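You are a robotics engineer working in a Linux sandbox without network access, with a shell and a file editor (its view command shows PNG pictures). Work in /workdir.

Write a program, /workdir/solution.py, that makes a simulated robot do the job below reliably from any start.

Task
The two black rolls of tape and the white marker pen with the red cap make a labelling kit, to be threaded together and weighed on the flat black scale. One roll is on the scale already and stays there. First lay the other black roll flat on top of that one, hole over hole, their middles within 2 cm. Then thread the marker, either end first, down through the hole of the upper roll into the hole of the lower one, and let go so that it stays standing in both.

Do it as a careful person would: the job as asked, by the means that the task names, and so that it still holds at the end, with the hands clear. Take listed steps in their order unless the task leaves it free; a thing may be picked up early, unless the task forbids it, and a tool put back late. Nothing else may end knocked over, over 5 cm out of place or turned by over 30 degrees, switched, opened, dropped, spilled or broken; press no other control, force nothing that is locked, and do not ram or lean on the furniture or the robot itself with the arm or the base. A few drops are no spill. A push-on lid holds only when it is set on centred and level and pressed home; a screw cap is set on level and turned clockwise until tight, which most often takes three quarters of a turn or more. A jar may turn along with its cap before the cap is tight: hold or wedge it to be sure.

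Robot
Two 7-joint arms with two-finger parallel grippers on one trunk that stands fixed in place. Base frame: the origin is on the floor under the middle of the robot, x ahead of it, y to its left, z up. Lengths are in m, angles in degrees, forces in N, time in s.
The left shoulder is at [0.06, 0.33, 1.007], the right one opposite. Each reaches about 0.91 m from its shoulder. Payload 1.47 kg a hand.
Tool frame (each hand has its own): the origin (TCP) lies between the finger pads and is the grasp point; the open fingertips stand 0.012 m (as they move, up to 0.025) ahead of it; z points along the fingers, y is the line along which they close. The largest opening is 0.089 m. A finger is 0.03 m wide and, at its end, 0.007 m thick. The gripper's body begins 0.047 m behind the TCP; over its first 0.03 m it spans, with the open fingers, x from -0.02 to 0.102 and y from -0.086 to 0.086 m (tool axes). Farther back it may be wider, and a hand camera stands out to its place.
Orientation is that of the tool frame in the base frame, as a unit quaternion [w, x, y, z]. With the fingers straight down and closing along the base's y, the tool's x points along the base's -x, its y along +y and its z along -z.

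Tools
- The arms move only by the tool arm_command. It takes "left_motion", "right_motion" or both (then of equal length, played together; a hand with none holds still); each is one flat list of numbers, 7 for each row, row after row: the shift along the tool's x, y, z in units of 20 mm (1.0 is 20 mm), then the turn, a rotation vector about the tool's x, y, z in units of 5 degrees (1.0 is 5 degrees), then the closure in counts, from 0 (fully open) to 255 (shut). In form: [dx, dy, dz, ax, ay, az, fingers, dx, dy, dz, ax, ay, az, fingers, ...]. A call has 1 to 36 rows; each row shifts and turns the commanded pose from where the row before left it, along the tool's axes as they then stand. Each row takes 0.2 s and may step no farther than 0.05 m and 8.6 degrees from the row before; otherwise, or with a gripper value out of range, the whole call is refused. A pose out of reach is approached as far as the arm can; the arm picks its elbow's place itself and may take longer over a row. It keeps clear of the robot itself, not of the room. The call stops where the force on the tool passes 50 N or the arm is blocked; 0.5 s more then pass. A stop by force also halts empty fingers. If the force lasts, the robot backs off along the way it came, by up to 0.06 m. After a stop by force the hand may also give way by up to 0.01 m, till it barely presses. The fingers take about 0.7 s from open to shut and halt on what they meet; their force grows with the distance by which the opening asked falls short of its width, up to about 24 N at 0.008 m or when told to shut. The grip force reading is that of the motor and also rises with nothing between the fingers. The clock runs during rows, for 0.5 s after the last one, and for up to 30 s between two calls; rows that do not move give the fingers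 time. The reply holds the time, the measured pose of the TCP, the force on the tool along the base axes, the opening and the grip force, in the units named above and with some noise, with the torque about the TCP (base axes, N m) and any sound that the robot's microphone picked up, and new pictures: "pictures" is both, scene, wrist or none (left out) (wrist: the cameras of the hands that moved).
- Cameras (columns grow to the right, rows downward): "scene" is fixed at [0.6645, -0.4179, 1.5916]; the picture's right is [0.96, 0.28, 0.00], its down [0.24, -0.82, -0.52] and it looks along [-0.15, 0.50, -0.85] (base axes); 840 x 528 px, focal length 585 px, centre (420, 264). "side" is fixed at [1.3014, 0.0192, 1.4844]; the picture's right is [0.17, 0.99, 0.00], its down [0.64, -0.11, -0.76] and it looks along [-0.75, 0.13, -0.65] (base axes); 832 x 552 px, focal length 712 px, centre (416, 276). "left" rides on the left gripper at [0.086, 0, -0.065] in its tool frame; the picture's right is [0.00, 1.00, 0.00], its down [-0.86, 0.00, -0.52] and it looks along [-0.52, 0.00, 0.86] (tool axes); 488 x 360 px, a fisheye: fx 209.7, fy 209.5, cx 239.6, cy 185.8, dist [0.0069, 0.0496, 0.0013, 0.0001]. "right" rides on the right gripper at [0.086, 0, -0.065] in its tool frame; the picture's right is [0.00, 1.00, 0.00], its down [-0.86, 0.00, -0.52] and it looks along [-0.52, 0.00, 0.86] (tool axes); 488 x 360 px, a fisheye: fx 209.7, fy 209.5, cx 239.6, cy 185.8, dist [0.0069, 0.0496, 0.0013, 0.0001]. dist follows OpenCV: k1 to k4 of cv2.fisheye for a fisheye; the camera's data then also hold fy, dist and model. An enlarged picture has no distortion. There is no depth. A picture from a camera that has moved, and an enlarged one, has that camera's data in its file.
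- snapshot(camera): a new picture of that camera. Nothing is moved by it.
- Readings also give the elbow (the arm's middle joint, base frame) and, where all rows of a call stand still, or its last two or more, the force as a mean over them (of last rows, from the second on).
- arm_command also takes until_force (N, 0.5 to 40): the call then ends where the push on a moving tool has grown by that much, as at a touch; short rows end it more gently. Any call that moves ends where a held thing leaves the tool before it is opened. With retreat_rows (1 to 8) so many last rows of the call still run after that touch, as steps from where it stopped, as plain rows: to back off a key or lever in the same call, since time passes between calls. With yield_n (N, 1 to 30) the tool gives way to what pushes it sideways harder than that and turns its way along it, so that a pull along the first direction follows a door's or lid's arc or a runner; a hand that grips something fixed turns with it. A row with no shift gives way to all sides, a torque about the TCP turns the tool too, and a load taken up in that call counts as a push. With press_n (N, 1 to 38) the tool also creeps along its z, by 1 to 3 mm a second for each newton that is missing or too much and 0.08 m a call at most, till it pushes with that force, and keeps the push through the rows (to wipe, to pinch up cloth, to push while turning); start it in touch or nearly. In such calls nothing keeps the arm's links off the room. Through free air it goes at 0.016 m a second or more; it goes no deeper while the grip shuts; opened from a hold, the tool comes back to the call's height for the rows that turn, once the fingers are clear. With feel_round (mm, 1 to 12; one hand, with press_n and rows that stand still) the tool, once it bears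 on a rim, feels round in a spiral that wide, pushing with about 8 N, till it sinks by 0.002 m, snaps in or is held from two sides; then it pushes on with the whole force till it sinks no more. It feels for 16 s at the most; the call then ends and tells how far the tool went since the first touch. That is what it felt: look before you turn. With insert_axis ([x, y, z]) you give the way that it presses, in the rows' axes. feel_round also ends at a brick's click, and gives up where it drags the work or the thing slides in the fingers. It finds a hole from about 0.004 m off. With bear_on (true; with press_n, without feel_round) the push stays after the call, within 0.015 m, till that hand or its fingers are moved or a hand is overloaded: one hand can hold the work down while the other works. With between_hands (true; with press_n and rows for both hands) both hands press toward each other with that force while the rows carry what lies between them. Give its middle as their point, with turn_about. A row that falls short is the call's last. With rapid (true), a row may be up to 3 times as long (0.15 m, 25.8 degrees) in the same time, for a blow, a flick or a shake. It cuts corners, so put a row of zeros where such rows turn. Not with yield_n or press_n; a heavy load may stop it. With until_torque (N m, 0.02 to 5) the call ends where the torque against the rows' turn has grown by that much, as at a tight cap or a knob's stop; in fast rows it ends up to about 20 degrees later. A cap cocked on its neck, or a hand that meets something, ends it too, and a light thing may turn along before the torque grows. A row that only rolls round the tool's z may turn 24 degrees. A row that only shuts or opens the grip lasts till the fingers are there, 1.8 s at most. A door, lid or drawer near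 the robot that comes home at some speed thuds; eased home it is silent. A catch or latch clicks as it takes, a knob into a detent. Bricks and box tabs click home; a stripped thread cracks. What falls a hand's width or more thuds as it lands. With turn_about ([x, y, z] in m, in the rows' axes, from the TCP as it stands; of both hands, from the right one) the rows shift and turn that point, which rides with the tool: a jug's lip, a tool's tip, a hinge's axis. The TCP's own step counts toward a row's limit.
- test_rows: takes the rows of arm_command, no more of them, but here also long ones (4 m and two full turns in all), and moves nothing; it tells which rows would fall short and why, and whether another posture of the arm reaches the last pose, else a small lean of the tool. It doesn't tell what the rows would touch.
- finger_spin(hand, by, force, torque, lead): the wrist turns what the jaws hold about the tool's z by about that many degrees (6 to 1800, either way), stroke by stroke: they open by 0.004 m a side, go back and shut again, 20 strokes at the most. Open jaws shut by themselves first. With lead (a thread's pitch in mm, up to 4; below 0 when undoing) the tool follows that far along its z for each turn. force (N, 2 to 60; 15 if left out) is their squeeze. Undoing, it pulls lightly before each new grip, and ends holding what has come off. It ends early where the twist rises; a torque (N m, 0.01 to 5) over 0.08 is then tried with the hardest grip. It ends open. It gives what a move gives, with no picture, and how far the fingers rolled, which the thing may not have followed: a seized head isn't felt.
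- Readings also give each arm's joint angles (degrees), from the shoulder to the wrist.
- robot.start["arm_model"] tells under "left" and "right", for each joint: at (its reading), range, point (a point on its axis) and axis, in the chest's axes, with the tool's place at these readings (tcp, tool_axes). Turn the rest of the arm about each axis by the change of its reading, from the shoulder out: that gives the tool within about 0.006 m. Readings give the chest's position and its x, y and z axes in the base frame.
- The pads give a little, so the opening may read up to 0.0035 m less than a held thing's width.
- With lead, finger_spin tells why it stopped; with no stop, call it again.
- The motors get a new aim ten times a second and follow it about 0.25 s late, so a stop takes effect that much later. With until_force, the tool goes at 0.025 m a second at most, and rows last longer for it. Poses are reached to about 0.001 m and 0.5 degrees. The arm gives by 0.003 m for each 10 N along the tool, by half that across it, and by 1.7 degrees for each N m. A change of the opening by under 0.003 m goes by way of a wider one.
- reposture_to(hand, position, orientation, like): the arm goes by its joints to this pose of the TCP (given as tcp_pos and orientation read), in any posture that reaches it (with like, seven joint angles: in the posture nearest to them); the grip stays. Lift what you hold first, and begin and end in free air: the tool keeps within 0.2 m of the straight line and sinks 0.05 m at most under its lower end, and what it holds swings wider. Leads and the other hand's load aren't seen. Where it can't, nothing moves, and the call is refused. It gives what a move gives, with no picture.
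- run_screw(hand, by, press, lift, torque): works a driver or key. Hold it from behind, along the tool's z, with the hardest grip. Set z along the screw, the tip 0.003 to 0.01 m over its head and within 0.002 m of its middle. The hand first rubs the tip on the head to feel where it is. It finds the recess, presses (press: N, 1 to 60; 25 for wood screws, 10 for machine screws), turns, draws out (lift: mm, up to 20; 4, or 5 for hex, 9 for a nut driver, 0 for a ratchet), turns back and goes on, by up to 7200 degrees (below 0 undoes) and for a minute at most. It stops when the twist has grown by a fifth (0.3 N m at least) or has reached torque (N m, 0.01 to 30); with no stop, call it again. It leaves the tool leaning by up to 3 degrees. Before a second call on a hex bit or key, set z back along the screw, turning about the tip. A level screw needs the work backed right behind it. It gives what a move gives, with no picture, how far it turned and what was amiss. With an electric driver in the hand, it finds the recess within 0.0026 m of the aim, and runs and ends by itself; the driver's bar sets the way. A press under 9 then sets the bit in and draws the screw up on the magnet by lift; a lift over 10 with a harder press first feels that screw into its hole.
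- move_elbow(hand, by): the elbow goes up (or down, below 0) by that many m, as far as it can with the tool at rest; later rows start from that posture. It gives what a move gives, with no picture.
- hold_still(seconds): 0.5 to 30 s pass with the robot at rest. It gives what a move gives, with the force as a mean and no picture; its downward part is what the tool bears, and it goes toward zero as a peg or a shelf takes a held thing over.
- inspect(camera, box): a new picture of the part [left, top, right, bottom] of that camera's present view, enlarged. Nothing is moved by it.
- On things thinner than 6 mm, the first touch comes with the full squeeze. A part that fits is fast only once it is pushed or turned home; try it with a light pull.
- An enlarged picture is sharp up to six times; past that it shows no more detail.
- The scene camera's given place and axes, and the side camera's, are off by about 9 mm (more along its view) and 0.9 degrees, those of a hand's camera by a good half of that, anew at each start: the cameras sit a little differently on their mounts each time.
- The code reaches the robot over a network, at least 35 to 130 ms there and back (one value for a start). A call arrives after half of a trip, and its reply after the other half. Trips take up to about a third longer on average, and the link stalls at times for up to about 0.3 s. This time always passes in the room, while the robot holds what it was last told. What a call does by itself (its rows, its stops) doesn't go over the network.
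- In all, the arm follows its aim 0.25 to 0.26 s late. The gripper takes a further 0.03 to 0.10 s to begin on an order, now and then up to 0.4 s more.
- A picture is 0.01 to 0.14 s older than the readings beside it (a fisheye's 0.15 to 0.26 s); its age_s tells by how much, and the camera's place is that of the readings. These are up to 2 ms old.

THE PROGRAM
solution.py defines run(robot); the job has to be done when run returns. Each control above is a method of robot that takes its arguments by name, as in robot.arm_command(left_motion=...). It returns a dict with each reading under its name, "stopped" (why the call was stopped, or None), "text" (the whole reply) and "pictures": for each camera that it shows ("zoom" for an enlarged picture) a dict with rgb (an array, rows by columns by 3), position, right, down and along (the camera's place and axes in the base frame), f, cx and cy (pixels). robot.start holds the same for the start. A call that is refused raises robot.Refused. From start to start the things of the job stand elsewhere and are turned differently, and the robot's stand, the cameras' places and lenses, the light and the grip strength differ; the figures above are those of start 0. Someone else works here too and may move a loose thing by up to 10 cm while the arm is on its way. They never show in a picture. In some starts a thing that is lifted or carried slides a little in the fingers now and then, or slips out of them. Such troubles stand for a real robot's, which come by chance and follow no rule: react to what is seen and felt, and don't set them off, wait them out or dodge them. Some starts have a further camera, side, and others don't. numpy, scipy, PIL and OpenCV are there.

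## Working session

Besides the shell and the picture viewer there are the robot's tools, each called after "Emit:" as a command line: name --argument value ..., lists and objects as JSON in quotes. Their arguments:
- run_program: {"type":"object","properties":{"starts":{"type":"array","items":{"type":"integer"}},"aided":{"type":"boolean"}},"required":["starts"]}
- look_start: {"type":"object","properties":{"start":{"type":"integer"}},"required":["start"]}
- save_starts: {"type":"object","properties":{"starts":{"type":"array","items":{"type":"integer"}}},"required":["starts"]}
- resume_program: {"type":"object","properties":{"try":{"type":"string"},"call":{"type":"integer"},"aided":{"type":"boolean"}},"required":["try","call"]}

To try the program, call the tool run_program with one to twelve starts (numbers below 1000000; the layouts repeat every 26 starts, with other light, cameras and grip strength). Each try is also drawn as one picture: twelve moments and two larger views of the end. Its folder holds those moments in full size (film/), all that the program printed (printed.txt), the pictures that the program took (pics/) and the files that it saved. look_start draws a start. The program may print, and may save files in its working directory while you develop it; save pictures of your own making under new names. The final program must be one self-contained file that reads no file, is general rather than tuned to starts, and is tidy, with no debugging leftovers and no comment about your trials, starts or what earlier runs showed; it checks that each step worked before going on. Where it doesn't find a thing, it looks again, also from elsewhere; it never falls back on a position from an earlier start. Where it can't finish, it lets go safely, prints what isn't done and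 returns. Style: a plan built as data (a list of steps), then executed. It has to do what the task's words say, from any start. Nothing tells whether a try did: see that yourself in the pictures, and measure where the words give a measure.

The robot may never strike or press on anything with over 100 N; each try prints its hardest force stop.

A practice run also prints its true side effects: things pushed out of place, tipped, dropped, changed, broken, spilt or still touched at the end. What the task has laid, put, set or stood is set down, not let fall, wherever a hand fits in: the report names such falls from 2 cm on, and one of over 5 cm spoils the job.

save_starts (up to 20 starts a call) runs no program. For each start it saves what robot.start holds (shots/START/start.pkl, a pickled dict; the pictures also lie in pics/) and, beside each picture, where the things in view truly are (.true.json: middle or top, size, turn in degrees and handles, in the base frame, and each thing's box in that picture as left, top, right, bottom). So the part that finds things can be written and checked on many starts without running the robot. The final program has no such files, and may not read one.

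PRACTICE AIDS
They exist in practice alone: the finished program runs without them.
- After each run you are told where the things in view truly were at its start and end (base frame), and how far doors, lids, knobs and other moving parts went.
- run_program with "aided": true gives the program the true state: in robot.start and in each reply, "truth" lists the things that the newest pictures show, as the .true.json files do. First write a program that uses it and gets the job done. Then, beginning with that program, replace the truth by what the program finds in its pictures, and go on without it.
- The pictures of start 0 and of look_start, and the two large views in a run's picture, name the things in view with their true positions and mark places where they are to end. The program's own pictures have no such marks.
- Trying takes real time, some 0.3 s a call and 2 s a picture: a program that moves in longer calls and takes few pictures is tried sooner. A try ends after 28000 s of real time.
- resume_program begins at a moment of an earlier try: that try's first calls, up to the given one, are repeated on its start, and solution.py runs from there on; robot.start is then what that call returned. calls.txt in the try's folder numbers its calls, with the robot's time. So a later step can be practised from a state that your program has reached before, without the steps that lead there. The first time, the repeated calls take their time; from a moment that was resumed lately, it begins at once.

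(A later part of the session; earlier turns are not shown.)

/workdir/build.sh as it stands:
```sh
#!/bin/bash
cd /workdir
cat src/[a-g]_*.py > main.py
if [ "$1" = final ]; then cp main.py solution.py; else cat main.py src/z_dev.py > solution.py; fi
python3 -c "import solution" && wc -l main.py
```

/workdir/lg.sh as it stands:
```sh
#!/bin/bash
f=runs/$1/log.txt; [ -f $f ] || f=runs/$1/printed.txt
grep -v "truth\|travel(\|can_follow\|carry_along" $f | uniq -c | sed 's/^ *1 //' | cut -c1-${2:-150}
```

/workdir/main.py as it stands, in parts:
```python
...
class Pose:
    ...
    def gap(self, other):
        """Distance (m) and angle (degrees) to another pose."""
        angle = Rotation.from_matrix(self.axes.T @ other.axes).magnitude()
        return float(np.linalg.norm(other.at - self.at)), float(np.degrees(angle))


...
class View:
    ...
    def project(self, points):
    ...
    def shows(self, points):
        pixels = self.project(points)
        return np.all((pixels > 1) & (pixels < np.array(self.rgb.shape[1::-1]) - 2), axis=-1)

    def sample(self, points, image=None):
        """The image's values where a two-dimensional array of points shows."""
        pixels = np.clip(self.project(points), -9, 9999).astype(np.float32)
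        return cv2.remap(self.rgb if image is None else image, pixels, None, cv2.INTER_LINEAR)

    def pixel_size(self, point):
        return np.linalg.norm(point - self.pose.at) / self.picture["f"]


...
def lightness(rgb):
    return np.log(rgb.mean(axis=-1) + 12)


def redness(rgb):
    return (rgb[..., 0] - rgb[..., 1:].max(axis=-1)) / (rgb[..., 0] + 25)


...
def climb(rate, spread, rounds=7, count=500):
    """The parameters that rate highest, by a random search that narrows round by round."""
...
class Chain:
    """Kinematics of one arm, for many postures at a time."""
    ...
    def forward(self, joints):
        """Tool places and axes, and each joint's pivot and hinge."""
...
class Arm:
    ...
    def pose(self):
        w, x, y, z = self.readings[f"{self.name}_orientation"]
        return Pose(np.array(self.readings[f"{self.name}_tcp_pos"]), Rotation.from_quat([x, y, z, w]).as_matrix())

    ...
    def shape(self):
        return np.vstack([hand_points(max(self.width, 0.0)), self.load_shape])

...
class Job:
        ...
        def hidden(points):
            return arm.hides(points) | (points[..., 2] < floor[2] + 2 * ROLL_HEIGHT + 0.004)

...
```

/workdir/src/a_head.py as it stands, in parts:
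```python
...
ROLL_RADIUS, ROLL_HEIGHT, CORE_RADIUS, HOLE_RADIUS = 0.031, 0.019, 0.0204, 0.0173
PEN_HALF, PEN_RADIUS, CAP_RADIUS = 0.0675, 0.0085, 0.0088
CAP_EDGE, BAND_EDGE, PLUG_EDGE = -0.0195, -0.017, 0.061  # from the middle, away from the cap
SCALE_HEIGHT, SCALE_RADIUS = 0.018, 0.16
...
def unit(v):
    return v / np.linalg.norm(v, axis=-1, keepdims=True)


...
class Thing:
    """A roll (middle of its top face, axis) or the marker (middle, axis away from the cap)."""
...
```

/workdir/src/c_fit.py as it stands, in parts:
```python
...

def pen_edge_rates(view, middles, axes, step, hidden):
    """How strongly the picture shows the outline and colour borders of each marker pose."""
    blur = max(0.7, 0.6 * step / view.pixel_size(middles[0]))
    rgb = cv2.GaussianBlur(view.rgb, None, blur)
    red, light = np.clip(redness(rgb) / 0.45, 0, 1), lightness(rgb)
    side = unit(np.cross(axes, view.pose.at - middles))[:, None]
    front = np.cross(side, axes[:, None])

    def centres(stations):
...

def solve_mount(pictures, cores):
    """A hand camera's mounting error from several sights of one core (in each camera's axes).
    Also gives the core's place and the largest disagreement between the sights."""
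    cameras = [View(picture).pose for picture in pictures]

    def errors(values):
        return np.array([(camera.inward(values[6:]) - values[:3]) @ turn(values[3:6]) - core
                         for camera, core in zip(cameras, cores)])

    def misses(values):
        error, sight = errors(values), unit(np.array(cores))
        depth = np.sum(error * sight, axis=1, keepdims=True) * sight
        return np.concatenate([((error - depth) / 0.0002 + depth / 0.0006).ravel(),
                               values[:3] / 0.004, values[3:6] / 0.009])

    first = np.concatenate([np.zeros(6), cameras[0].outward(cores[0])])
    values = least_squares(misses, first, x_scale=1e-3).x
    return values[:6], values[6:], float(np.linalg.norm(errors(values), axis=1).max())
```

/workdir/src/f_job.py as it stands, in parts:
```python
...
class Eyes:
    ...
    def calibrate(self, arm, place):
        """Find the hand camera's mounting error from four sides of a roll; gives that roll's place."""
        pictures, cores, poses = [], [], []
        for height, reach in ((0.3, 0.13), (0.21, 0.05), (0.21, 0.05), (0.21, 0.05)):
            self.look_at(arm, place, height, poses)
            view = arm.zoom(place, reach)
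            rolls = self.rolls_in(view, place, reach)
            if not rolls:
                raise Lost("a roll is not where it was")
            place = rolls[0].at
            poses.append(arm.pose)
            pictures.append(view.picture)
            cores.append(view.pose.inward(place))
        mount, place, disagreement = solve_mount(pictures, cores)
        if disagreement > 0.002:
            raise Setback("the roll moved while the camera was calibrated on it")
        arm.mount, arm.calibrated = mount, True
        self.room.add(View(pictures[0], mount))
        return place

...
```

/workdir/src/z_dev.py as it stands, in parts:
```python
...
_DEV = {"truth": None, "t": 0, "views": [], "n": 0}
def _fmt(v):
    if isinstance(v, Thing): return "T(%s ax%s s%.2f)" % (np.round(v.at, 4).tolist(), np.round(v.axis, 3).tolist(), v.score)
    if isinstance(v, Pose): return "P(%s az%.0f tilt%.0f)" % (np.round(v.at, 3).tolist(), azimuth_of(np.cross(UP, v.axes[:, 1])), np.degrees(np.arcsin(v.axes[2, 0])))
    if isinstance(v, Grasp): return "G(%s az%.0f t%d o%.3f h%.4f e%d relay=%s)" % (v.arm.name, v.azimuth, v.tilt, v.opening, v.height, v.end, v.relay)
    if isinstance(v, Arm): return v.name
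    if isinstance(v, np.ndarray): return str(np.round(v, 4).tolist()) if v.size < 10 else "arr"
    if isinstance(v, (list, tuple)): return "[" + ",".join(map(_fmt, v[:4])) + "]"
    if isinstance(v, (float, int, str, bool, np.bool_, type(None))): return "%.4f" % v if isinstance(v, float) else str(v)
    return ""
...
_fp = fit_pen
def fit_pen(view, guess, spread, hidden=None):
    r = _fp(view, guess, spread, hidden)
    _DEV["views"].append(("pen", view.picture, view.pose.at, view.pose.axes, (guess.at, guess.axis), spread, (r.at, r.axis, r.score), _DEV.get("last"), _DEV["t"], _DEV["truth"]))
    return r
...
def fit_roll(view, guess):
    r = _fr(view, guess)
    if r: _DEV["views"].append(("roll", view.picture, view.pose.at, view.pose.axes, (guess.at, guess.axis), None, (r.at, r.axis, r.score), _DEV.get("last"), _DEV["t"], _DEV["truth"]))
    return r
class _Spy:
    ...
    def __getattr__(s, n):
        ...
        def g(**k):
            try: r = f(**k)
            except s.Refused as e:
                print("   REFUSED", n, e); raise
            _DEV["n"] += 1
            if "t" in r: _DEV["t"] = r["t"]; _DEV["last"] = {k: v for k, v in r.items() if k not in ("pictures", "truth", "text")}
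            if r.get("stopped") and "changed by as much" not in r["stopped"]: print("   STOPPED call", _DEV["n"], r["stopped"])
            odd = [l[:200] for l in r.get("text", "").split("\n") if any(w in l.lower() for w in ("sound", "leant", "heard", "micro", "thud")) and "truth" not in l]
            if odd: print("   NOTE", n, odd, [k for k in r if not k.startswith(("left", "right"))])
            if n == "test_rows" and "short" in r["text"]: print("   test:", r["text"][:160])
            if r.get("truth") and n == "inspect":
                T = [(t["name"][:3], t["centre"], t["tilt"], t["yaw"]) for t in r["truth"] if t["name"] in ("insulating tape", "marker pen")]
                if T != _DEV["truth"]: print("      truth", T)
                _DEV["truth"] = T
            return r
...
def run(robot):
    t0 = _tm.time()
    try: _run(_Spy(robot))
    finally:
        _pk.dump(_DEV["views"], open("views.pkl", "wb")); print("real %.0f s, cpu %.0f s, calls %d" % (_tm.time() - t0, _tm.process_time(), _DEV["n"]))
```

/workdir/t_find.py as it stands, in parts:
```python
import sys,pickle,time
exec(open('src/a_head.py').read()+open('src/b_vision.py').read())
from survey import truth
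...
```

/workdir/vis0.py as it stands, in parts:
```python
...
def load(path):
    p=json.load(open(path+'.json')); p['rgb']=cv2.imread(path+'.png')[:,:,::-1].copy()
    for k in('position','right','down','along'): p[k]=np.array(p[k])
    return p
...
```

View /workdir/tmp/m.png

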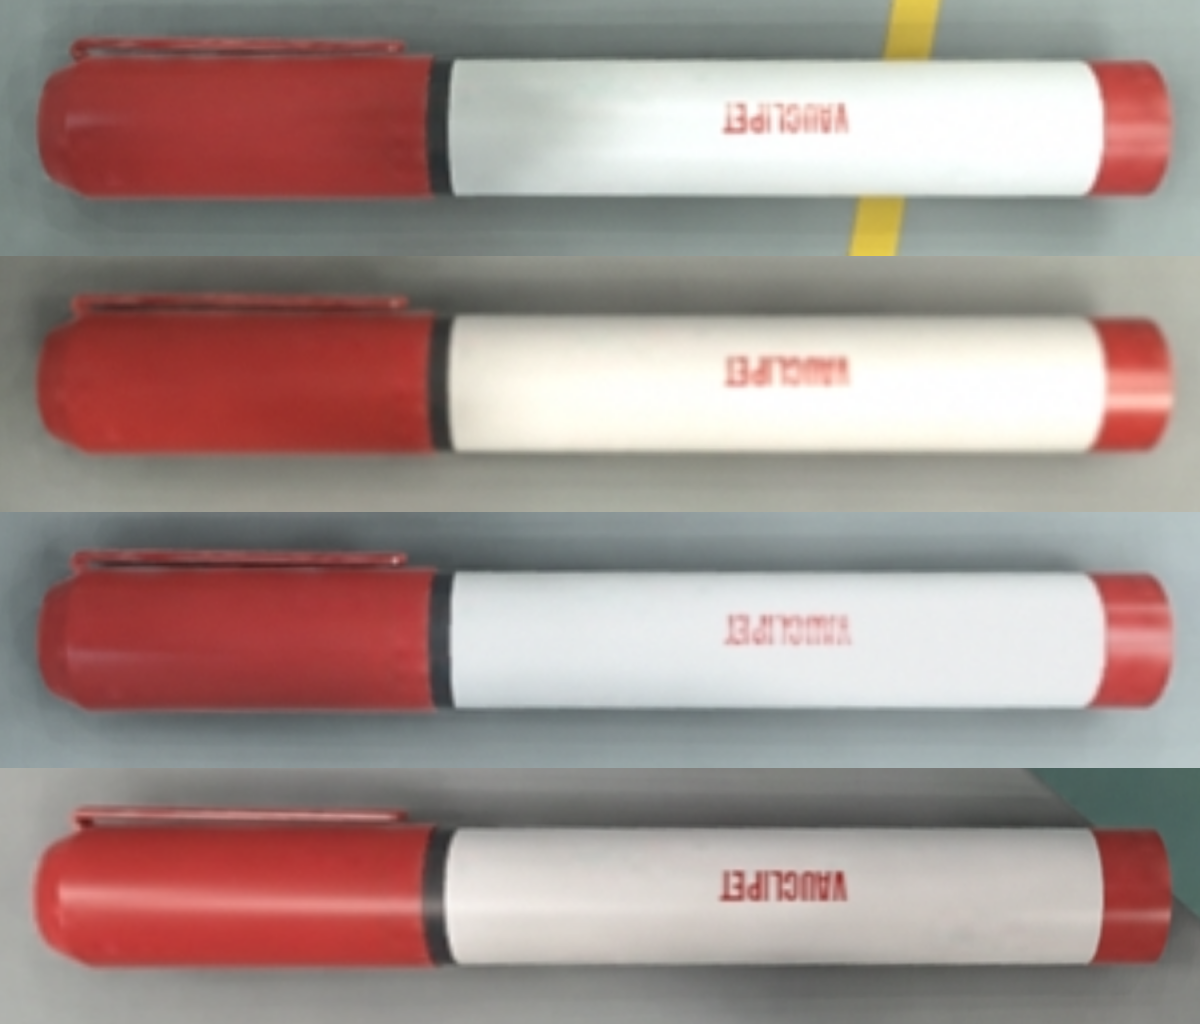

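```bash
cd /workdir && python3 - <<'E'
def sub(f,a,b,n=1):
    s=open(f).read(); assert s.count(a)>=1,(f,a); open(f,'w').write(s.replace(a,b,n))
sub('src/a_head.py','0.0675, 0.0085, 0.0088','0.0675, 0.00838, 0.0088')
sub('src/a_head.py','-0.0195, -0.017, 0.061','-0.0206, -0.0178, 0.0597')
s=open('src/c_fit.py').read()
i=s.index('def pen_edge_rates'); j=s.index('def solve_mount')
s=s[:i]+'''def pen_edges(view, middles, axes):
    """For many marker poses: points on its outline and colour borders, the way out of the
    coloured part at each, and whether that part is red (or else white)."""
    side = unit(np.cross(axes, view.pose.at - middles))[:, None]
    front, along = np.cross(side, axes[:, None]), axes[:, None]
    arc = np.linspace(-0.5, 0.5, 5)[None, :, None]
    edges = []
    for stations, radius, red in ((np.linspace(-0.06, -0.023, 9), CAP_RADIUS, True),
                                  (np.linspace(-0.014, 0.056, 15), PEN_RADIUS, False),
                                  (np.array([0.062, 0.065]), PEN_RADIUS, True)):
        edges += [(middles[:, None] + along * stations[None, :, None] + radius * way, way, red) for way in (side, -side)]
    for station, radius, way, red in ((CAP_EDGE, CAP_RADIUS, 1, True), (BAND_EDGE, PEN_RADIUS, -1, False),
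                                      (PLUG_EDGE, PEN_RADIUS, -1, True), (PEN_HALF, PEN_RADIUS, 1, True),
                                      (-PEN_HALF, 0.007, -1, True)):
        face_shows = (abs(station) == PEN_HALF) & (way * np.sum((view.pose.at - middles) * axes, axis=1) > PEN_HALF)
        bulge = np.where(face_shows, -1.0, 1.0)[:, None, None] * front * np.sqrt(1 - arc ** 2)
        edges.append((middles[:, None] + station * along + radius * (side * arc + bulge), way * along, red))
    return (np.hstack([points for points, _, _ in edges]),
            np.hstack([np.broadcast_to(way, points.shape) for points, way, _ in edges]),
            np.hstack([np.full(points.shape[1], red) for points, _, red in edges]))


def fit_pen(view, guess, spread, hidden):
    """The marker's pose near a guess, scored by how well its edges show. Spread: shifts along it,
    sideways and toward the camera, then its turns sideways and toward the camera."""
    side = unit(np.cross(guess.axis, view.pose.at - guess.at))
    frame = np.array([guess.axis, side, np.cross(side, guess.axis)])
    spread, pixel = np.array(spread), view.pixel_size(guess.at)

    def poses(trials):
        return guess.at + trials[:, :3] @ frame, unit(guess.axis + trials[:, 3:] @ frame[1:])

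    def rating(step):
        rgb = cv2.GaussianBlur(view.rgb, None, max(0.7, 0.6 * step / pixel))
        cues = np.dstack([np.clip(redness(rgb) / 0.45, 0, 1), 2 * lightness(rgb)])

        def rate(trials):
            points, outward, red = pen_edges(view, *poses(trials))
            change = np.tanh(view.sample(points - step * outward, cues) - view.sample(points + step * outward, cues))
            evidence = np.where(red, change[..., 0], change[..., 1]) * (view.shows(points) & ~hidden(points))
            return evidence.sum(axis=1) - 0.15 * np.sum((trials / spread) ** 2, axis=1)

        return rate

    def misses(values, found, normals, used):
        points = pen_edges(view, *poses(values[None]))[0][0]
        return np.concatenate([np.sum((view.project(points) - found) * normals, axis=1)[used], 0.3 * values / spread])

    values, _ = climb(rating(0.002), spread, 5, 1000)
    light = cv2.GaussianBlur(view.rgb ** 2.2, None, 0.8)
    for span in (0.002, 0.0012, 0.0008):
        points, outward = (part[0][:, None] for part in pen_edges(view, *poses(values[None]))[:2])
        lines = points + outward * np.linspace(-1, 1, 41)[None, :, None] * max(span, 1.5 * pixel)
        inner, outer = (view.sample(lines + way * 1.2 * pixel * outward, light) for way in (-1, 1))
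        change = np.linalg.norm(inner - outer, axis=-1)
        weights = np.maximum(change - 0.7 * change.max(axis=1, keepdims=True), 1e-9)
        found = view.project(np.einsum("ij,ijk->ik", weights, lines) / weights.sum(axis=1, keepdims=True))
        normals = unit(view.project(lines[:, -1]) - view.project(lines[:, 0]))
        used = ((change.max(axis=1) > 0.12 * np.linalg.norm(inner + outer, axis=-1).mean(axis=1))
                & (np.abs(change.argmax(axis=1) - 20) < 20) & (view.shows(points) & ~hidden(points))[:, 0])
        values = least_squares(misses, values, args=(found, normals, used), loss="cauchy", f_scale=0.5,
                               x_scale=spread).x
    score = rating(max(0.0006, 1.5 * pixel))(values[None])[0]
    return Thing(*(part[0] for part in poses(values[None])), float(score))


'''+s[j:]
open('src/c_fit.py','w').write(s)
E
./build.sh; python3 a_pen.py 'runs/007*'
```

```text
1506 main.py
007_start1 193 w0.041    [-0.4  1.5  0.5  0.3  0.5 51.4] 0.8s
007_start1 205 w0.017    [ 0.1  0.6  0.6 -0.4  0.2 39.7] 0.8s
007_start1 215 w0.017 up [-1.4  0.9  0.8  0.1 -1.7 39.6] 0.9s
007_start4 212 w0.043    [-0.4  1.6  0.5 -0.6  0.1 44.8] 0.7s
007_start4 224 w0.017    [-0.4  0.9  0.4 -0.8 -0.  36.1] 0.7s
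007_start4 233 w0.017 up [-1.2  0.9 -0.1  0.   0.1 23. ] 0.8s
007_start5 192 w0.042    [-1.   0.5 -0.4  0.5  0.1 48.5] 0.7s
007_start5 203 w0.017    [-1.  -0.1 -0.2  0.4  0.3 33.9] 0.7s
007_start5 214 w0.017 up [ 0.5  1.9 -1.8  0.1  4.1 36. ] 0.8s
007_start6 94 w0.042    [-0.3  1.1  1.1 -0.2  0.6 50.6] 0.8s
007_start6 105 w0.017    [-0.5  1.8  1.4 -0.4  0.4 36.6] 0.8s
007_start6 113 w0.017 up [ 0.2  2.1 -0.5  0.3 -0.1 34.8] 0.8s
```

```bash
cd /workdir && python3 - <<'E'
def sub(f,a,b,n=1):
    s=open(f).read(); assert s.count(a)>=1,(f,a); open(f,'w').write(s.replace(a,b,n))
sub('src/z_dev.py','''def _fmt(v):''','''_LOG = []
_print = print
def print(*a):
    line = " ".join(map(str, a)); _LOG.append(line)
    if line.startswith(("  Setback", "Done", "Not done", "real", "   STOPPED", "   pen")): _print(line[:150])
def _fmt(v):''')
sub('src/z_dev.py','''                print("   REFUSED", n, e); raise
''','''                if n == "reposture_to": _DEV["moves"].append((k, _DEV.get("last"), False))
                print("   REFUSED", n, e); raise
            if n == "reposture_to": _DEV["moves"].append((k, _DEV.get("last"), True))
''')
sub('src/z_dev.py','"n": 0}','"n": 0, "moves": []}')
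sub('src/z_dev.py','''_tm.process_time(), _DEV["n"]))''','''_tm.process_time(), _DEV["n"]))
        _pk.dump((robot.start["arm_model"], _DEV["moves"]), open("moves.pkl", "wb")); open("log.txt", "w").write("\\n".join(_LOG) + "\\n")''')
sub('src/z_dev.py','''    if r: _DEV["views"].append(("roll",''','''    if r and not any(e[1] is view.picture for e in _DEV["views"][-3:]): _DEV["views"].append(("roll",''')
sub('src/z_dev.py','def fit_pen(view, guess, spread, hidden=None):','def fit_pen(view, guess, spread, hidden):')
sub('src/f_job.py','if disagreement > 0.002:','if disagreement > 0.003:')
E
./build.sh; grep -n -B12 -A3 "fell short" runs/007_start5/printed.txt | grep -v truth | cut -c1-170 | head -24; du -sh runs; df -h . | tail -1
```

```text
1506 main.py
37-   [ 94.1] held_roll() -> T([0.7186, -0.0545, 0.7767] ax[-0.002, -0.0, 1.0] s1.00)
39-   [ 99.6] roll_near() -> T([0.719, -0.0557, 0.7766] ax[0.277, -0.354, 0.893] s1.00)
40-Step: lay the loose roll on it, hole over hole
41-   [ 99.6] best_grasp() -> G(left az-50 t47 o0.076 h0.0020 e0 relay=False)
42-   [106.2] travel([P([0.668, -0.026, 0.881] az-30 tilt20)]) -> None left q[-4, 49, 49, 83, -48, 47, 26] w0.0889 z0.8809
43-   [107.2] study() -> T([0.7184, -0.0546, 0.779] ax[0.0, 0.0, 1.0] s1.00)
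44-   [107.2] best_grasp() -> G(left az-30 t28 o0.076 h0.0020 e0 relay=False)
45-   [112.8] travel([P([0.716, -0.054, 0.897] az-30 tilt28)]) -> None left q[1, 54, 46, 72, -51, 43, 25] w0.0889 z0.8968
46-   [115.2] roll_near() -> T([0.7198, -0.0554, 0.776] ax[0.476, -0.265, 0.838] s1.00)
47-   [115.2] second_look() -> T([0.7198, -0.0554, 0.776] ax[0.476, -0.265, 0.838] s1.00)
48:  Setback: the left arm did not get there (the arm fell short)
49-Step: lay the loose roll on it, hole over hole
50-   [118.5] best_grasp() -> G(right az-27 t47 o0.076 h0.0020 e0 relay=False)
51-   [130.8] travel([P([0.36, 0.53, 1.037] az0 tilt0)]) -> None left q[23, -35, -43, 127, -24, 81, -11] w0.0759 z1.0374
300M	runs
/dev/vda        252G  1.9G   80G   3% /
```

Emit:
run_program --starts '[2,3,7,8,9,10]' --aided true

```text
start 2: the program ran to its end; ended at 150 s after 88 calls; force stops 0; side effects: none; picture: runs/008_start2/film.png
truly, at the start (base frame, m): insulating tape middle [0.685, 0.181, 0.729], turned 121.0 degrees; insulating tape middle [0.668, -0.345, 0.747], turned -90.0 degrees; marker pen middle [0.517, -0.122, 0.729], turned 115.0 degrees; kitchen scale tare button middle [0.564, -0.4, 0.739], slid to -0.0 (shut 0.0, open 0.002); kitchen scale middle [0.65, -0.345, 0.729], turned -90.0 degrees; paint brush middle [0.535, 0.78, 0.728], turned -86.0 degrees
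truly, at the end (base frame, m): insulating tape middle [0.669, -0.345, 0.766], turned 82.0 degrees; insulating tape middle [0.668, -0.345, 0.747], turned -90.0 degrees; marker pen middle [0.67, -0.343, 0.805], turned -66.0 degrees; kitchen scale tare button middle [0.564, -0.4, 0.739], slid to -0.0 (shut 0.0, open 0.002); kitchen scale middle [0.65, -0.345, 0.729], turned -90.0 degrees; paint brush middle [0.535, 0.78, 0.728], turned -86.0 degrees
truly, parts that move: kitchen scale tare button slides from 0 (shut) to 2 (open) mm: -0 at the start, -0 to -0 on the way, -0 at the end; right near clamp jaw slides from 0 (shut) to 60 (open) mm: 0.3 at the start, 0.3 to 0.3 on the way, 0.3 at the end; black stop button slides from 0 (shut) to 5 (open) mm: -0 at the start, -0 to -0 on the way, -0 at the end; red emergency stop slides from 0 (shut) to 8 (open) mm: 0 at the start, 0 to 0 on the way, 0 at the end; green start button slides from 0 (shut) to 5 (open) mm: -0 at the start, -0 to -0 on the way, -0 at the end; station selector turns from 0 (shut) to 120 (open) degrees: 60 at the start, 60 to 60 on the way, 60 at the end; speed dial turns from 0 (shut) to 120 (open) degrees: 60 at the start, 60 to 60 on the way, 60 at the end; direction switch turns from 0 (shut) to 90 (open) degrees: 90 at the start, 90 to 90 on the way, 90 at the end
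   pen T([0.6687, -0.3443, 0.8059] ax[-0.015, 0.022, 1.0] s25.60) lean 2
Done: the marker stands in both rolls on the scale.
real 252 s, cpu 43 s, calls 88

start 3: the program ran to its end; ended at 225 s after 131 calls; force stops 0; side effects: none; picture: runs/008_start3/film.png
truly, at the start (base frame, m): insulating tape middle [0.862, 0.034, 0.729], turned 87.0 degrees; insulating tape middle [0.718, -0.264, 0.747], turned -90.0 degrees; marker pen middle [0.604, -0.08, 0.729], turned 69.0 degrees; paint brush middle [0.585, 0.78, 0.728], turned -86.0 degrees; kitchen scale tare button middle [0.614, -0.319, 0.739], slid to -0.0 (shut 0.0, open 0.002); main switch middle [0.85, 0.565, 0.784], turned to 90.0 degrees (shut 0.0, open 90.0); right clamp valve middle [0.85, 0.695, 0.784], turned to 0.0 degrees (shut 0.0, open 90.0); direction switch middle [0.85, 0.495, 0.784], turned to 90.0 degrees (shut 0.0, open 90.0); kitchen scale middle [0.7, -0.264, 0.729], turned -90.0 degrees; speed dial middle [0.85, 0.425, 0.784], turned to 60.0 degrees (shut 0.0, open 120.0); circuit board without a buzzer middle [0.72, 0.89, 0.726], turned -10.0 degrees; left clamp valve middle [0.85, 0.795, 0.784], turned to 0.0 degrees (shut 0.0, open 90.0)
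truly, at the end (base frame, m): insulating tape middle [0.718, -0.265, 0.766], turned 76.0 degrees; insulating tape middle [0.719, -0.264, 0.747], turned -90.0 degrees; marker pen middle [0.718, -0.262, 0.805], turned -18.0 degrees; kitchen scale tare button middle [0.614, -0.319, 0.739], slid to -0.0 (shut 0.0, open 0.002)
truly, parts that move: kitchen scale tare button slides from 0 (shut) to 2 (open) mm: -0 at the start, -0 to -0 on the way, -0 at the end; main switch turns from 0 (shut) to 90 (open) degrees: 90 at the start, 90 to 90 on the way, 90 at the end; right clamp valve turns from 0 (shut) to 90 (open) degrees: 0 at the start, 0 to 0 on the way, 0 at the end; direction switch turns from 0 (shut) to 90 (open) degrees: 90 at the start, 90 to 90 on the way, 90 at the end; speed dial turns from 0 (shut) to 120 (open) degrees: 60 at the start, 60 to 60 on the way, 60 at the end; left clamp valve turns from 0 (shut) to 90 (open) degrees: 0 at the start, 0 to 0 on the way, 0 at the end; right near clamp jaw slides from 0 (shut) to 60 (open) mm: 0.3 at the start, 0.3 to 0.3 on the way, 0.3 at the end; green start button slides from 0 (shut) to 5 (open) mm: -0 at the start, -0 to -0 on the way, -0 at the end
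   pen T([0.7177, -0.2631, 0.8057] ax[-0.011, -0.002, 1.0] s35.63) lean 1
Done: the marker stands in both rolls on the scale.
real 369 s, cpu 56 s, calls 131

start 7: the program ran to its end; ended at 238 s after 225 calls; force stops 0; side effects: none; picture: runs/008_start7/film.png
truly, at the start (base frame, m): insulating tape middle [0.71, 0.02, 0.729], turned -64.0 degrees; insulating tape middle [0.618, -0.357, 0.747], turned -90.0 degrees; marker pen middle [0.585, -0.071, 0.729], turned 54.0 degrees; main switch middle [0.75, 0.515, 0.784], turned to 90.0 degrees (shut 0.0, open 90.0); paint brush middle [0.485, 0.73, 0.728], turned -86.0 degrees; right clamp valve middle [0.75, 0.645, 0.784], turned to 0.0 degrees (shut 0.0, open 90.0); direction switch middle [0.75, 0.445, 0.784], turned to 90.0 degrees (shut 0.0, open 90.0); speed dial middle [0.75, 0.375, 0.784], turned to 60.0 degrees (shut 0.0, open 120.0); left clamp valve middle [0.75, 0.745, 0.784], turned to 0.0 degrees (shut 0.0, open 90.0); kitchen scale tare button middle [0.514, -0.412, 0.739], slid to -0.0 (shut 0.0, open 0.002); blue spot switch middle [0.845, 0.515, 0.784], turned to 90.0 degrees (shut 0.0, open 90.0); station selector middle [0.75, 0.305, 0.784], turned to 60.0 degrees (shut 0.0, open 120.0); circuit board without a buzzer middle [0.62, 0.84, 0.726], turned -10.0 degrees; kitchen scale middle [0.6, -0.357, 0.729], turned -90.0 degrees; air supply valve middle [0.842, 0.755, 0.784], turned to 0.0 degrees (shut 0.0, open 90.0); green start button middle [0.75, 0.24, 0.779], slid to -0.0 (shut 0.0, open 0.005)
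truly, at the end (base frame, m): insulating tape middle [0.538, -0.314, 0.766], turned -50.0 degrees; insulating tape middle [0.537, -0.314, 0.747], turned -90.0 degrees; marker pen middle [0.538, -0.312, 0.805], turned -64.0 degrees; kitchen scale tare button middle [0.514, -0.412, 0.739], slid to -0.0 (shut 0.0, open 0.002); paint brush middle [0.485, 0.73, 0.728], turned -86.0 degrees; kitchen scale middle [0.6, -0.357, 0.729], turned -90.0 degrees
truly, parts that move: main switch turns from 0 (shut) to 90 (open) degrees: 90 at the start, 90 to 90 on the way, 90 at the end; right clamp valve turns from 0 (shut) to 90 (open) degrees: 0 at the start, 0 to 0 on the way, 0 at the end; direction switch turns from 0 (shut) to 90 (open) degrees: 90 at the start, 90 to 90 on the way, 90 at the end; speed dial turns from 0 (shut) to 120 (open) degrees: 60 at the start, 60 to 60 on the way, 60 at the end; left clamp valve turns from 0 (shut) to 90 (open) degrees: 0 at the start, 0 to 0 on the way, 0 at the end; kitchen scale tare button slides from 0 (shut) to 2 (open) mm: -0 at the start, -0 to -0 on the way, -0 at the end; blue spot switch turns from 0 (shut) to 90 (open) degrees: 90 at the start, 90 to 90 on the way, 90 at the end; station selector turns from 0 (shut) to 120 (open) degrees: 60 at the start, 60 to 60 on the way, 60 at the end
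  Setback: a roll is not where it was
  Setback: the marker cannot be brought over the rolls
   pen T([0.5366, -0.3129, 0.8058] ax[-0.017, 0.022, 1.0] s24.49) lean 2
Done: the marker stands in both rolls on the scale.
real 441 s, cpu 73 s, calls 123

start 8: the program ran to its end; ended at 173 s after 104 calls; force stops 0; side effects: none; picture: runs/008_start8/film.png
truly, at the start (base frame, m): insulating tape middle [0.642, 0.308, 0.729], turned -38.0 degrees; insulating tape middle [0.668, -0.117, 0.747], turned -90.0 degrees; marker pen middle [0.533, 0.103, 0.729], turned -134.0 degrees; kitchen scale tare button middle [0.564, -0.172, 0.739], slid to -0.0 (shut 0.0, open 0.002); kitchen scale middle [0.65, -0.117, 0.729], turned -90.0 degrees
truly, at the end (base frame, m): insulating tape middle [0.667, -0.117, 0.766], turned -72.0 degrees; insulating tape middle [0.668, -0.117, 0.747], turned -90.0 degrees; marker pen middle [0.667, -0.118, 0.805], turned -71.0 degrees; kitchen scale tare button middle [0.564, -0.172, 0.739], slid to -0.0 (shut 0.0, open 0.002); paint brush middle [0.535, 0.78, 0.728], turned -86.0 degrees
truly, parts that move: kitchen scale tare button slides from 0 (shut) to 2 (open) mm: -0 at the start, -0 to -0 on the way, -0 at the end; black stop button slides from 0 (shut) to 5 (open) mm: -0 at the start, -0 to -0 on the way, -0 at the end; green start button slides from 0 (shut) to 5 (open) mm: -0 at the start, -0 to -0 on the way, -0 at the end; red emergency stop slides from 0 (shut) to 8 (open) mm: 0 at the start, 0 to 0 on the way, 0 at the end; station selector turns from 0 (shut) to 120 (open) degrees: 60 at the start, 60 to 60 on the way, 60 at the end; speed dial turns from 0 (shut) to 120 (open) degrees: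 60 at the start, 60 to 60 on the way, 60 at the end; direction switch turns from 0 (shut) to 90 (open) degrees: 90 at the start, 90 to 90 on the way, 90 at the end; main switch turns from 0 (shut) to 90 (open) degrees: 90 at the start, 90 to 90 on the way, 90 at the end
   pen T([0.6687, -0.1202, 0.8055] ax[0.014, -0.027, -1.0] s21.98) lean 2
Done: the marker stands in both rolls on the scale.
real 291 s, cpu 46 s, calls 104

start 9: the program ran to its end; ended at 213 s after 121 calls; force stops 0; side effects: none; picture: runs/008_start9/film.png
truly, at the start (base frame, m): insulating tape middle [0.534, 0.034, 0.729], turned -80.0 degrees; insulating tape middle [0.664, -0.15, 0.747], turned -90.0 degrees; marker pen middle [0.548, 0.132, 0.729], turned -2.0 degrees; kitchen scale tare button middle [0.56, -0.205, 0.739], slid to -0.0 (shut 0.0, open 0.002); kitchen scale middle [0.646, -0.15, 0.729], turned -90.0 degrees; black stop button middle [0.75, 0.23, 0.779], slid to -0.0 (shut 0.0, open 0.005); green start button middle [0.75, 0.29, 0.779], slid to -0.0 (shut 0.0, open 0.005)
truly, at the end (base frame, m): insulating tape middle [0.664, -0.15, 0.766], turned -92.0 degrees; insulating tape middle [0.665, -0.15, 0.747], turned -90.0 degrees; marker pen middle [0.663, -0.149, 0.805], turned 32.0 degrees; kitchen scale tare button middle [0.56, -0.205, 0.739], slid to -0.0 (shut 0.0, open 0.002); paint brush middle [0.485, 0.78, 0.728], turned -86.0 degrees
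truly, parts that move: kitchen scale tare button slides from 0 (shut) to 2 (open) mm: -0 at the start, -0 to -0 on the way, -0 at the end; black stop button slides from 0 (shut) to 5 (open) mm: -0 at the start, -0 to -0 on the way, -0 at the end; green start button slides from 0 (shut) to 5 (open) mm: -0 at the start, -0 to -0 on the way, -0 at the end; red emergency stop slides from 0 (shut) to 8 (open) mm: 0 at the start, 0 to 0 on the way, 0 at the end; station selector turns from 0 (shut) to 120 (open) degrees: 60 at the start, 60 to 60 on the way, 60 at the end; speed dial turns from 0 (shut) to 120 (open) degrees: 60 at the start, 60 to 60 on the way, 60 at the end; left near clamp jaw slides from 0 (shut) to 60 (open) mm: 0.3 at the start, 0.3 to 0.3 on the way, 0.3 at the end; direction switch turns from 0 (shut) to 90 (open) degrees: 90 at the start, 90 to 90 on the way, 90 at the end
  Setback: the roll has been moved
   STOPPED call 41 stopped in row 5 (right hand): the held thing left the tool; the commanded pose is now the measured one
  Setback: it slipped out of the fingers
   pen T([0.6632, -0.1508, 0.8064] ax[-0.006, -0.008, 1.0] s37.14) lean 1
Done: the marker stands in both rolls on the scale.
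real 381 s, cpu 76 s, calls 121

start 10: the program ran to its end; ended at 179 s after 111 calls; force stops 0; side effects: none; picture: runs/008_start10/film.png
truly, at the start (base frame, m): insulating tape middle [0.755, -0.038, 0.729], turned 134.0 degrees; insulating tape middle [0.668, -0.386, 0.747], turned -90.0 degrees; marker pen middle [0.602, -0.115, 0.729], turned -7.0 degrees; kitchen scale tare button middle [0.564, -0.441, 0.739], slid to -0.0 (shut 0.0, open 0.002); kitchen scale middle [0.65, -0.386, 0.729], turned -90.0 degrees
truly, at the end (base frame, m): insulating tape middle [0.668, -0.386, 0.766], turned 87.0 degrees; insulating tape middle [0.668, -0.386, 0.747], turned -90.0 degrees; marker pen middle [0.669, -0.386, 0.805], turned -31.0 degrees; kitchen scale tare button middle [0.564, -0.441, 0.739], slid to -0.0 (shut 0.0, open 0.002); paint brush middle [0.535, 0.73, 0.728], turned -86.0 degrees; kitchen scale middle [0.65, -0.386, 0.729], turned -90.0 degrees
truly, parts that move: kitchen scale tare button slides from 0 (shut) to 2 (open) mm: -0 at the start, -0 to -0 on the way, -0 at the end; black stop button slides from 0 (shut) to 5 (open) mm: -0 at the start, -0 to -0 on the way, -0 at the end; red emergency stop slides from 0 (shut) to 8 (open) mm: 0 at the start, 0 to 0 on the way, 0 at the end; green start button slides from 0 (shut) to 5 (open) mm: -0 at the start, -0 to -0 on the way, -0 at the end; left near clamp jaw slides from 0 (shut) to 60 (open) mm: 0.3 at the start, 0.3 to 0.3 on the way, 0.3 at the end; station selector turns from 0 (shut) to 120 (open) degrees: 60 at the start, 60 to 60 on the way, 60 at the end; right near clamp jaw slides from 0 (shut) to 60 (open) mm: 0.3 at the start, 0.3 to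 0.3 on the way, 0.3 at the end
  Setback: the roll has been moved
   pen T([0.6694, -0.3872, 0.8055] ax[-0.025, 0.009, 1.0] s38.97) lean 2
Done: the marker stands in both rolls on the scale.
real 316 s, cpu 59 s, calls 98
```

```bash
cd /workdir && ./lg.sh 008_start7 | tail -42 | cut -c1-135; echo; grep -v "travel(\|can_follow" runs/008_start9/log.txt | sed -n 5,34p | cut -c1-190; echo;  grep -B6 -A1 "Setback" runs/008_start10/log.txt | cut -c1-190
```

```text
   [ 57.6] best_grasp() -> G(right az68 t15 o0.076 h0.0020 e0 relay=False)
   [ 69.4] roll_near() -> T([0.7101, 0.0199, 0.7393] ax[0.0, 0.0, 1.0] s1.00)
   [ 69.4] second_look() -> T([0.7101, 0.0199, 0.7393] ax[0.0, 0.0, 1.0] s1.00)
   [ 74.0] lower() -> False right q[10, 67, 29, 60, -21, 48, -35] w0.0758 z0.7472
   [ 78.2] held_roll() -> T([0.71, 0.0201, 0.7646] ax[-0.002, 0.0, 1.0] s1.00)
   [ 87.8] roll_near() -> T([0.5374, -0.3138, 0.7579] ax[0.0, 0.0, 1.0] s1.00)
   [ 91.6] held_roll() -> T([0.5371, -0.314, 0.7896] ax[-0.002, -0.001, 1.0] s1.00)
   [ 96.6] lower() -> True right q[-46, 25, 44, 128, -4, 32, -84] w0.0602 z0.7838
   [ 97.7] held_roll() -> T([0.5376, -0.3138, 0.7766] ax[-0.002, 0.001, 1.0] s1.00)
   [103.2] roll_near() -> T([0.5374, -0.3136, 0.7767] ax[0.0, 0.0, 1.0] s1.00)
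Step: thread the marker through both rolls
   [103.2] best_grasp() -> G(right az54 t45 o0.042 h0.0015 e-1 relay=False)
   [111.7] study() -> T([0.5847, -0.0701, 0.7295] ax[-0.594, -0.804, 0.0] s48.27)
   [111.7] best_grasp() -> G(right az54 t45 o0.042 h0.0015 e-1 relay=False)
   [123.0] second_look() -> T([0.584, -0.0698, 0.7295] ax[-0.589, -0.808, 0.0] s49.97)
   [128.3] lower() -> False right q[-3, 44, 11, 123, -58, -30, 11] w0.0424 z0.7505
   [134.1] held_pen() -> T([0.585, -0.0704, 0.8594] ax[-0.582, -0.813, 0.004] s34.01)
     27    REFUSED reposture_to it found no way there; nothing moved
   [139.5] travel RAISED NoWay('the right arm found no way')
     25    REFUSED reposture_to it found no way there; nothing moved
   [139.5] travel RAISED NoWay('the right arm found no way')
     25    REFUSED reposture_to it found no way there; nothing moved
   [139.5] travel RAISED NoWay('the right arm found no way')
     25    REFUSED reposture_to it found no way there; nothing moved
   [139.5] travel RAISED NoWay('the right arm found no way')
  Setback: the marker cannot be brought over the rolls
   [167.7] lower() -> True right q[50, 44, -16, 124, -13, -33, 20] w0.0168 z0.7500
Step: thread the marker through both rolls
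   [173.3] best_grasp() -> G(right az38 t45 o0.042 h0.0015 e-1 relay=False)
   [179.4] study() -> T([0.5611, 0.0596, 0.7295] ax[-0.793, -0.609, 0.0] s49.23)
   [179.4] best_grasp() -> G(right az38 t45 o0.042 h0.0015 e-1 relay=False)
   [187.9] second_look() -> T([0.5608, 0.0596, 0.7295] ax[-0.791, -0.611, 0.0] s51.01)
   [193.2] lower() -> False right q[39, 42, 0, 124, 1, -32, 0] w0.0419 z0.7509
   [199.1] held_pen() -> T([0.5615, 0.0603, 0.8607] ax[-0.792, -0.61, 0.005] s34.96)
   [207.0] held_pen() -> T([0.5378, -0.3146, 0.8906] ax[-0.001, -0.004, 1.0] s36.05)
   [207.0] roll_near() -> T([0.5379, -0.3138, 0.7765] ax[0.0, 0.0, 1.0] s1.00)
   [211.8] aim_pen() -> [0.5377, -0.3138, 0.7389]
   [218.0] lower() -> True right q[21, 13, -2, 134, -68, 47, -47] w0.0167 z0.8223
   pen T([0.5366, -0.3129, 0.8058] ax[-0.017, 0.022, 1.0] s24.49) lean 2
Step: move the hands clear
Done: the marker stands in both rolls on the scale.
real 441 s, cpu 73 s, calls 123

   [ 23.9] calibrate() -> [0.6637, -0.1503, 0.7575]
Step: lay the loose roll on it, hole over hole
   [ 23.9] best_grasp() -> G(right az46 t38 o0.076 h0.0020 e0 relay=False)
   [ 35.1] study() -> T([0.5343, 0.0341, 0.7414] ax[0.0, 0.0, 1.0] s1.00)
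   [ 35.1] best_grasp() -> G(right az87 t15 o0.076 h0.0020 e0 relay=False)
      truth [('ins', [0.62, 0.059, 0.729], 0, -81.0), ('ins', [0.664, -0.15, 0.747], 0, -90.0), ('mar', [0.548, 0.132, 0.729], 0, -2.0)]
   [ 46.1] roll_near() -> None
   [ 46.1] second_look() -> None
  Setback: the roll has been moved
Step: lay the loose roll on it, hole over hole
   [ 47.7] best_grasp() -> G(right az87 t15 o0.076 h0.0020 e0 relay=False)
   [ 61.9] study() -> T([0.62, 0.0593, 0.7414] ax[0.0, 0.0, 1.0] s1.00)
   [ 61.9] best_grasp() -> G(right az85 t15 o0.076 h0.0020 e0 relay=False)
   [ 73.1] roll_near() -> T([0.62, 0.0592, 0.7396] ax[0.0, 0.0, 1.0] s1.00)
   [ 73.1] second_look() -> T([0.62, 0.0592, 0.7396] ax[0.0, 0.0, 1.0] s1.00)
   [ 78.5] lower() -> False right q[40, 52, -12, 80, 31, 43, -72] w0.0760 z0.7465
   STOPPED call 41 stopped in row 5 (right hand): the held thing left the tool; the commanded pose is now the measured one
  Setback: it slipped out of the fingers
Step: lay the loose roll on it, hole over hole
   [ 86.5] best_grasp() -> G(right az75 t28 o0.076 h0.0020 e0 relay=False)
      truth [('ins', [0.621, 0.06, 0.729], 0, -84.0), ('ins', [0.664, -0.15, 0.747], 0, -90.0), ('mar', [0.548, 0.132, 0.729], 0, -2.0)]
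   [ 97.3] study() -> T([0.6211, 0.0603, 0.741] ax[0.0, 0.0, 1.0] s1.00)
   [ 97.3] best_grasp() -> G(right az85 t15 o0.076 h0.0020 e0 relay=False)
   [108.8] roll_near() -> T([0.6211, 0.0602, 0.7398] ax[0.0, 0.0, 1.0] s1.00)
   [108.8] second_look() -> T([0.6211, 0.0602, 0.7398] ax[0.0, 0.0, 1.0] s1.00)
   [114.1] lower() -> False right q[35, 52, -4, 80, 23, 42, -69] w0.0760 z0.7485
      truth [('ins', [0.621, 0.061, 0.755], 0, -84.0), ('ins', [0.664, -0.15, 0.747], 0, -90.0), ('mar', [0.548, 0.132, 0.729], 0, -2.0)]
   [118.9] held_roll() -> T([0.6203, 0.0604, 0.7649] ax[-0.001, 0.002, 1.0] s1.00)
   [124.5] carry_along() -> 
      truth [('ins', [0.646, -0.224, 0.782], 0, -92.0), ('ins', [0.664, -0.15, 0.747], 0, -90.0), ('mar', [0.548, 0.132, 0.729], 0, -2.0)]

   [ 36.0] study() -> T([0.7546, -0.0381, 0.741] ax[0.0, 0.0, 1.0] s1.00)
   [ 36.0] best_grasp() -> G(right az-7 t28 o0.076 h0.0020 e0 relay=False)
   [ 44.5] travel([P([0.752, -0.038, 0.859] az-7 tilt28)]) -> None right q[8, 52, 28, 71, -52, 46, 62] w0.0886 z0.8591
      truth [('ins', [0.705, -0.042, 0.729], 0, 136.0), ('ins', [0.668, -0.386, 0.747], 0, -90.0), ('mar', [0.602, -0.115, 0.729], 0, -7.0)]
   [ 47.1] roll_near() -> None
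   [ 47.1] second_look() -> None
  Setback: the roll has been moved
Step: lay the loose roll on it, hole over hole
```

```bash
cd /workdir && cat > a_moves.py <<'E'
import pickle,glob,sys,numpy as np
from main import *
np.set_printoptions(linewidth=220,suppress=True)
def moves(pat):
  for run in sorted(glob.glob(pat)):
    model,M=pickle.load(open(run+'/moves.pkl','rb'))
    for k,L,ok in M:
        if L is None: continue
        h=k['hand']; C=Chain(dict(L,arm_model=model),h)
        a=np.radians(L[h+'_joint angles']); b=np.radians(k['like'])
        J=np.linspace(a,b,21); P=C.poses(J); at=np.array([p.at for p in P])
        piv=C.forward(J)[2]
        yield run[5:],h,ok,a,b,at,P,piv,L
if __name__=='__main__':
  n=0;okrows=[]
  for run,h,ok,a,b,at,P,piv,L in moves(sys.argv[1]):
    sag=at[:,2].min()-min(at[0,2],at[-1,2]); stray=np.linalg.norm(at-np.linspace(at[0],at[-1],21),axis=1).max()
    row=[sag,stray,np.degrees(np.abs(b-a)).max(),P[0].gap(P[-1])[1]]
    if ok: okrows.append(row)
    else:
        n+=1
        if n%int(sys.argv[2])==0: print(run,h,'w%.3f'%L[h+'_grip_width'],np.degrees(a).round().astype(int),np.degrees(b).round().astype(int),at[0].round(2),at[-1].round(2),np.round(row,3))
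  print(n,'refused',len(okrows),'ok; ok ranges',np.min(okrows,0).round(3),np.max(okrows,0).round(3))
E
python3 a_moves.py 'runs/008*' 8
```

```text
008_start10 right w0.017 [-15  17  42 126 -94  32 111] [-21  13  17 123 -90  17 -78] [ 0.59 -0.11  0.88] [ 0.65 -0.38  0.91] [  0.      0.016 189.441 167.338]
008_start7 right w0.017 [ 43   6 -26 148 -12 -21  31] [ 23  -5 -13 145 -39   5  98] [ 0.56 -0.15  0.91] [ 0.55 -0.21  0.93] [-0.     0.014 67.446 49.529]
008_start7 right w0.017 [ 43   6 -26 148 -12 -21  31] [ 28  -5 -17 144 -34   7  95] [ 0.56 -0.15  0.91] [ 0.55 -0.21  0.93] [-0.     0.013 63.967 50.476]
008_start7 right w0.017 [ 43   6 -26 148 -12 -21  31] [ 25  -5 -13 144 -29   8  91] [ 0.56 -0.15  0.91] [ 0.55 -0.21  0.93] [-0.     0.011 60.453 51.171]
008_start7 right w0.017 [ 43   6 -26 148 -12 -21  31] [ 20  -5  -8 144 -25   8  88] [ 0.56 -0.15  0.91] [ 0.55 -0.21  0.93] [-0.     0.01  57.534 51.734]
008_start7 right w0.017 [ 43   6 -26 148 -12 -21  31] [ 33  -5 -18 141 -11  13 -21] [ 0.56 -0.15  0.91] [ 0.55 -0.2   0.93] [-0.     0.007 51.501 50.028]
008_start7 right w0.017 [ 43   6 -26 148 -12 -21  31] [ 28  -4 -14 141  -9  13 -23] [ 0.56 -0.15  0.91] [ 0.55 -0.2   0.93] [-0.     0.007 53.303 49.939]
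008_start7 right w0.017 [ 43   6 -26 148 -12 -21  31] [ 24  -4  -9 141  -7  14 -24] [ 0.56 -0.15  0.91] [ 0.55 -0.2   0.93] [-0.     0.008 55.101 49.845]
008_start7 right w0.017 [ 43   6 -26 148 -12 -21  31] [ 39   1 -22 128 -24  39 -13] [ 0.56 -0.15  0.91] [ 0.55 -0.22  0.92] [-0.014  0.025 59.744 64.519]
008_start7 right w0.017 [ 43   6 -26 148 -12 -21  31] [ 35   2 -18 128 -23  39 -13] [ 0.56 -0.15  0.91] [ 0.55 -0.22  0.92] [-0.014  0.025 60.119 64.816]
008_start7 right w0.017 [ 43   6 -26 148 -12 -21  31] [ 29   2 -12 127 -23  40 -14] [ 0.56 -0.15  0.91] [ 0.55 -0.22  0.92] [-0.015  0.026 61.015 65.453]
008_start7 right w0.017 [ 43   6 -26 148 -12 -21  31] [ 40  -6 -26 145  -6   7 -32] [ 0.56 -0.15  0.91] [ 0.55 -0.2   0.93] [ 0.     0.006 63.024 53.551]
008_start7 right w0.017 [ 43   6 -26 148 -12 -21  31] [ 36  -6 -22 145  -3   6 -34] [ 0.56 -0.15  0.91] [ 0.55 -0.2   0.93] [ 0.     0.007 65.168 53.165]
008_start7 right w0.017 [ 43   6 -26 148 -12 -21  31] [ 51  -6 -38 144 -13   7 -27] [ 0.56 -0.15  0.91] [ 0.55 -0.2   0.93] [ 0.     0.005 57.691 54.579]
115 refused 113 ok; ok ranges [-0.011  0.002 14.03   2.475] [  0.      0.062 182.829 177.2  ]
```

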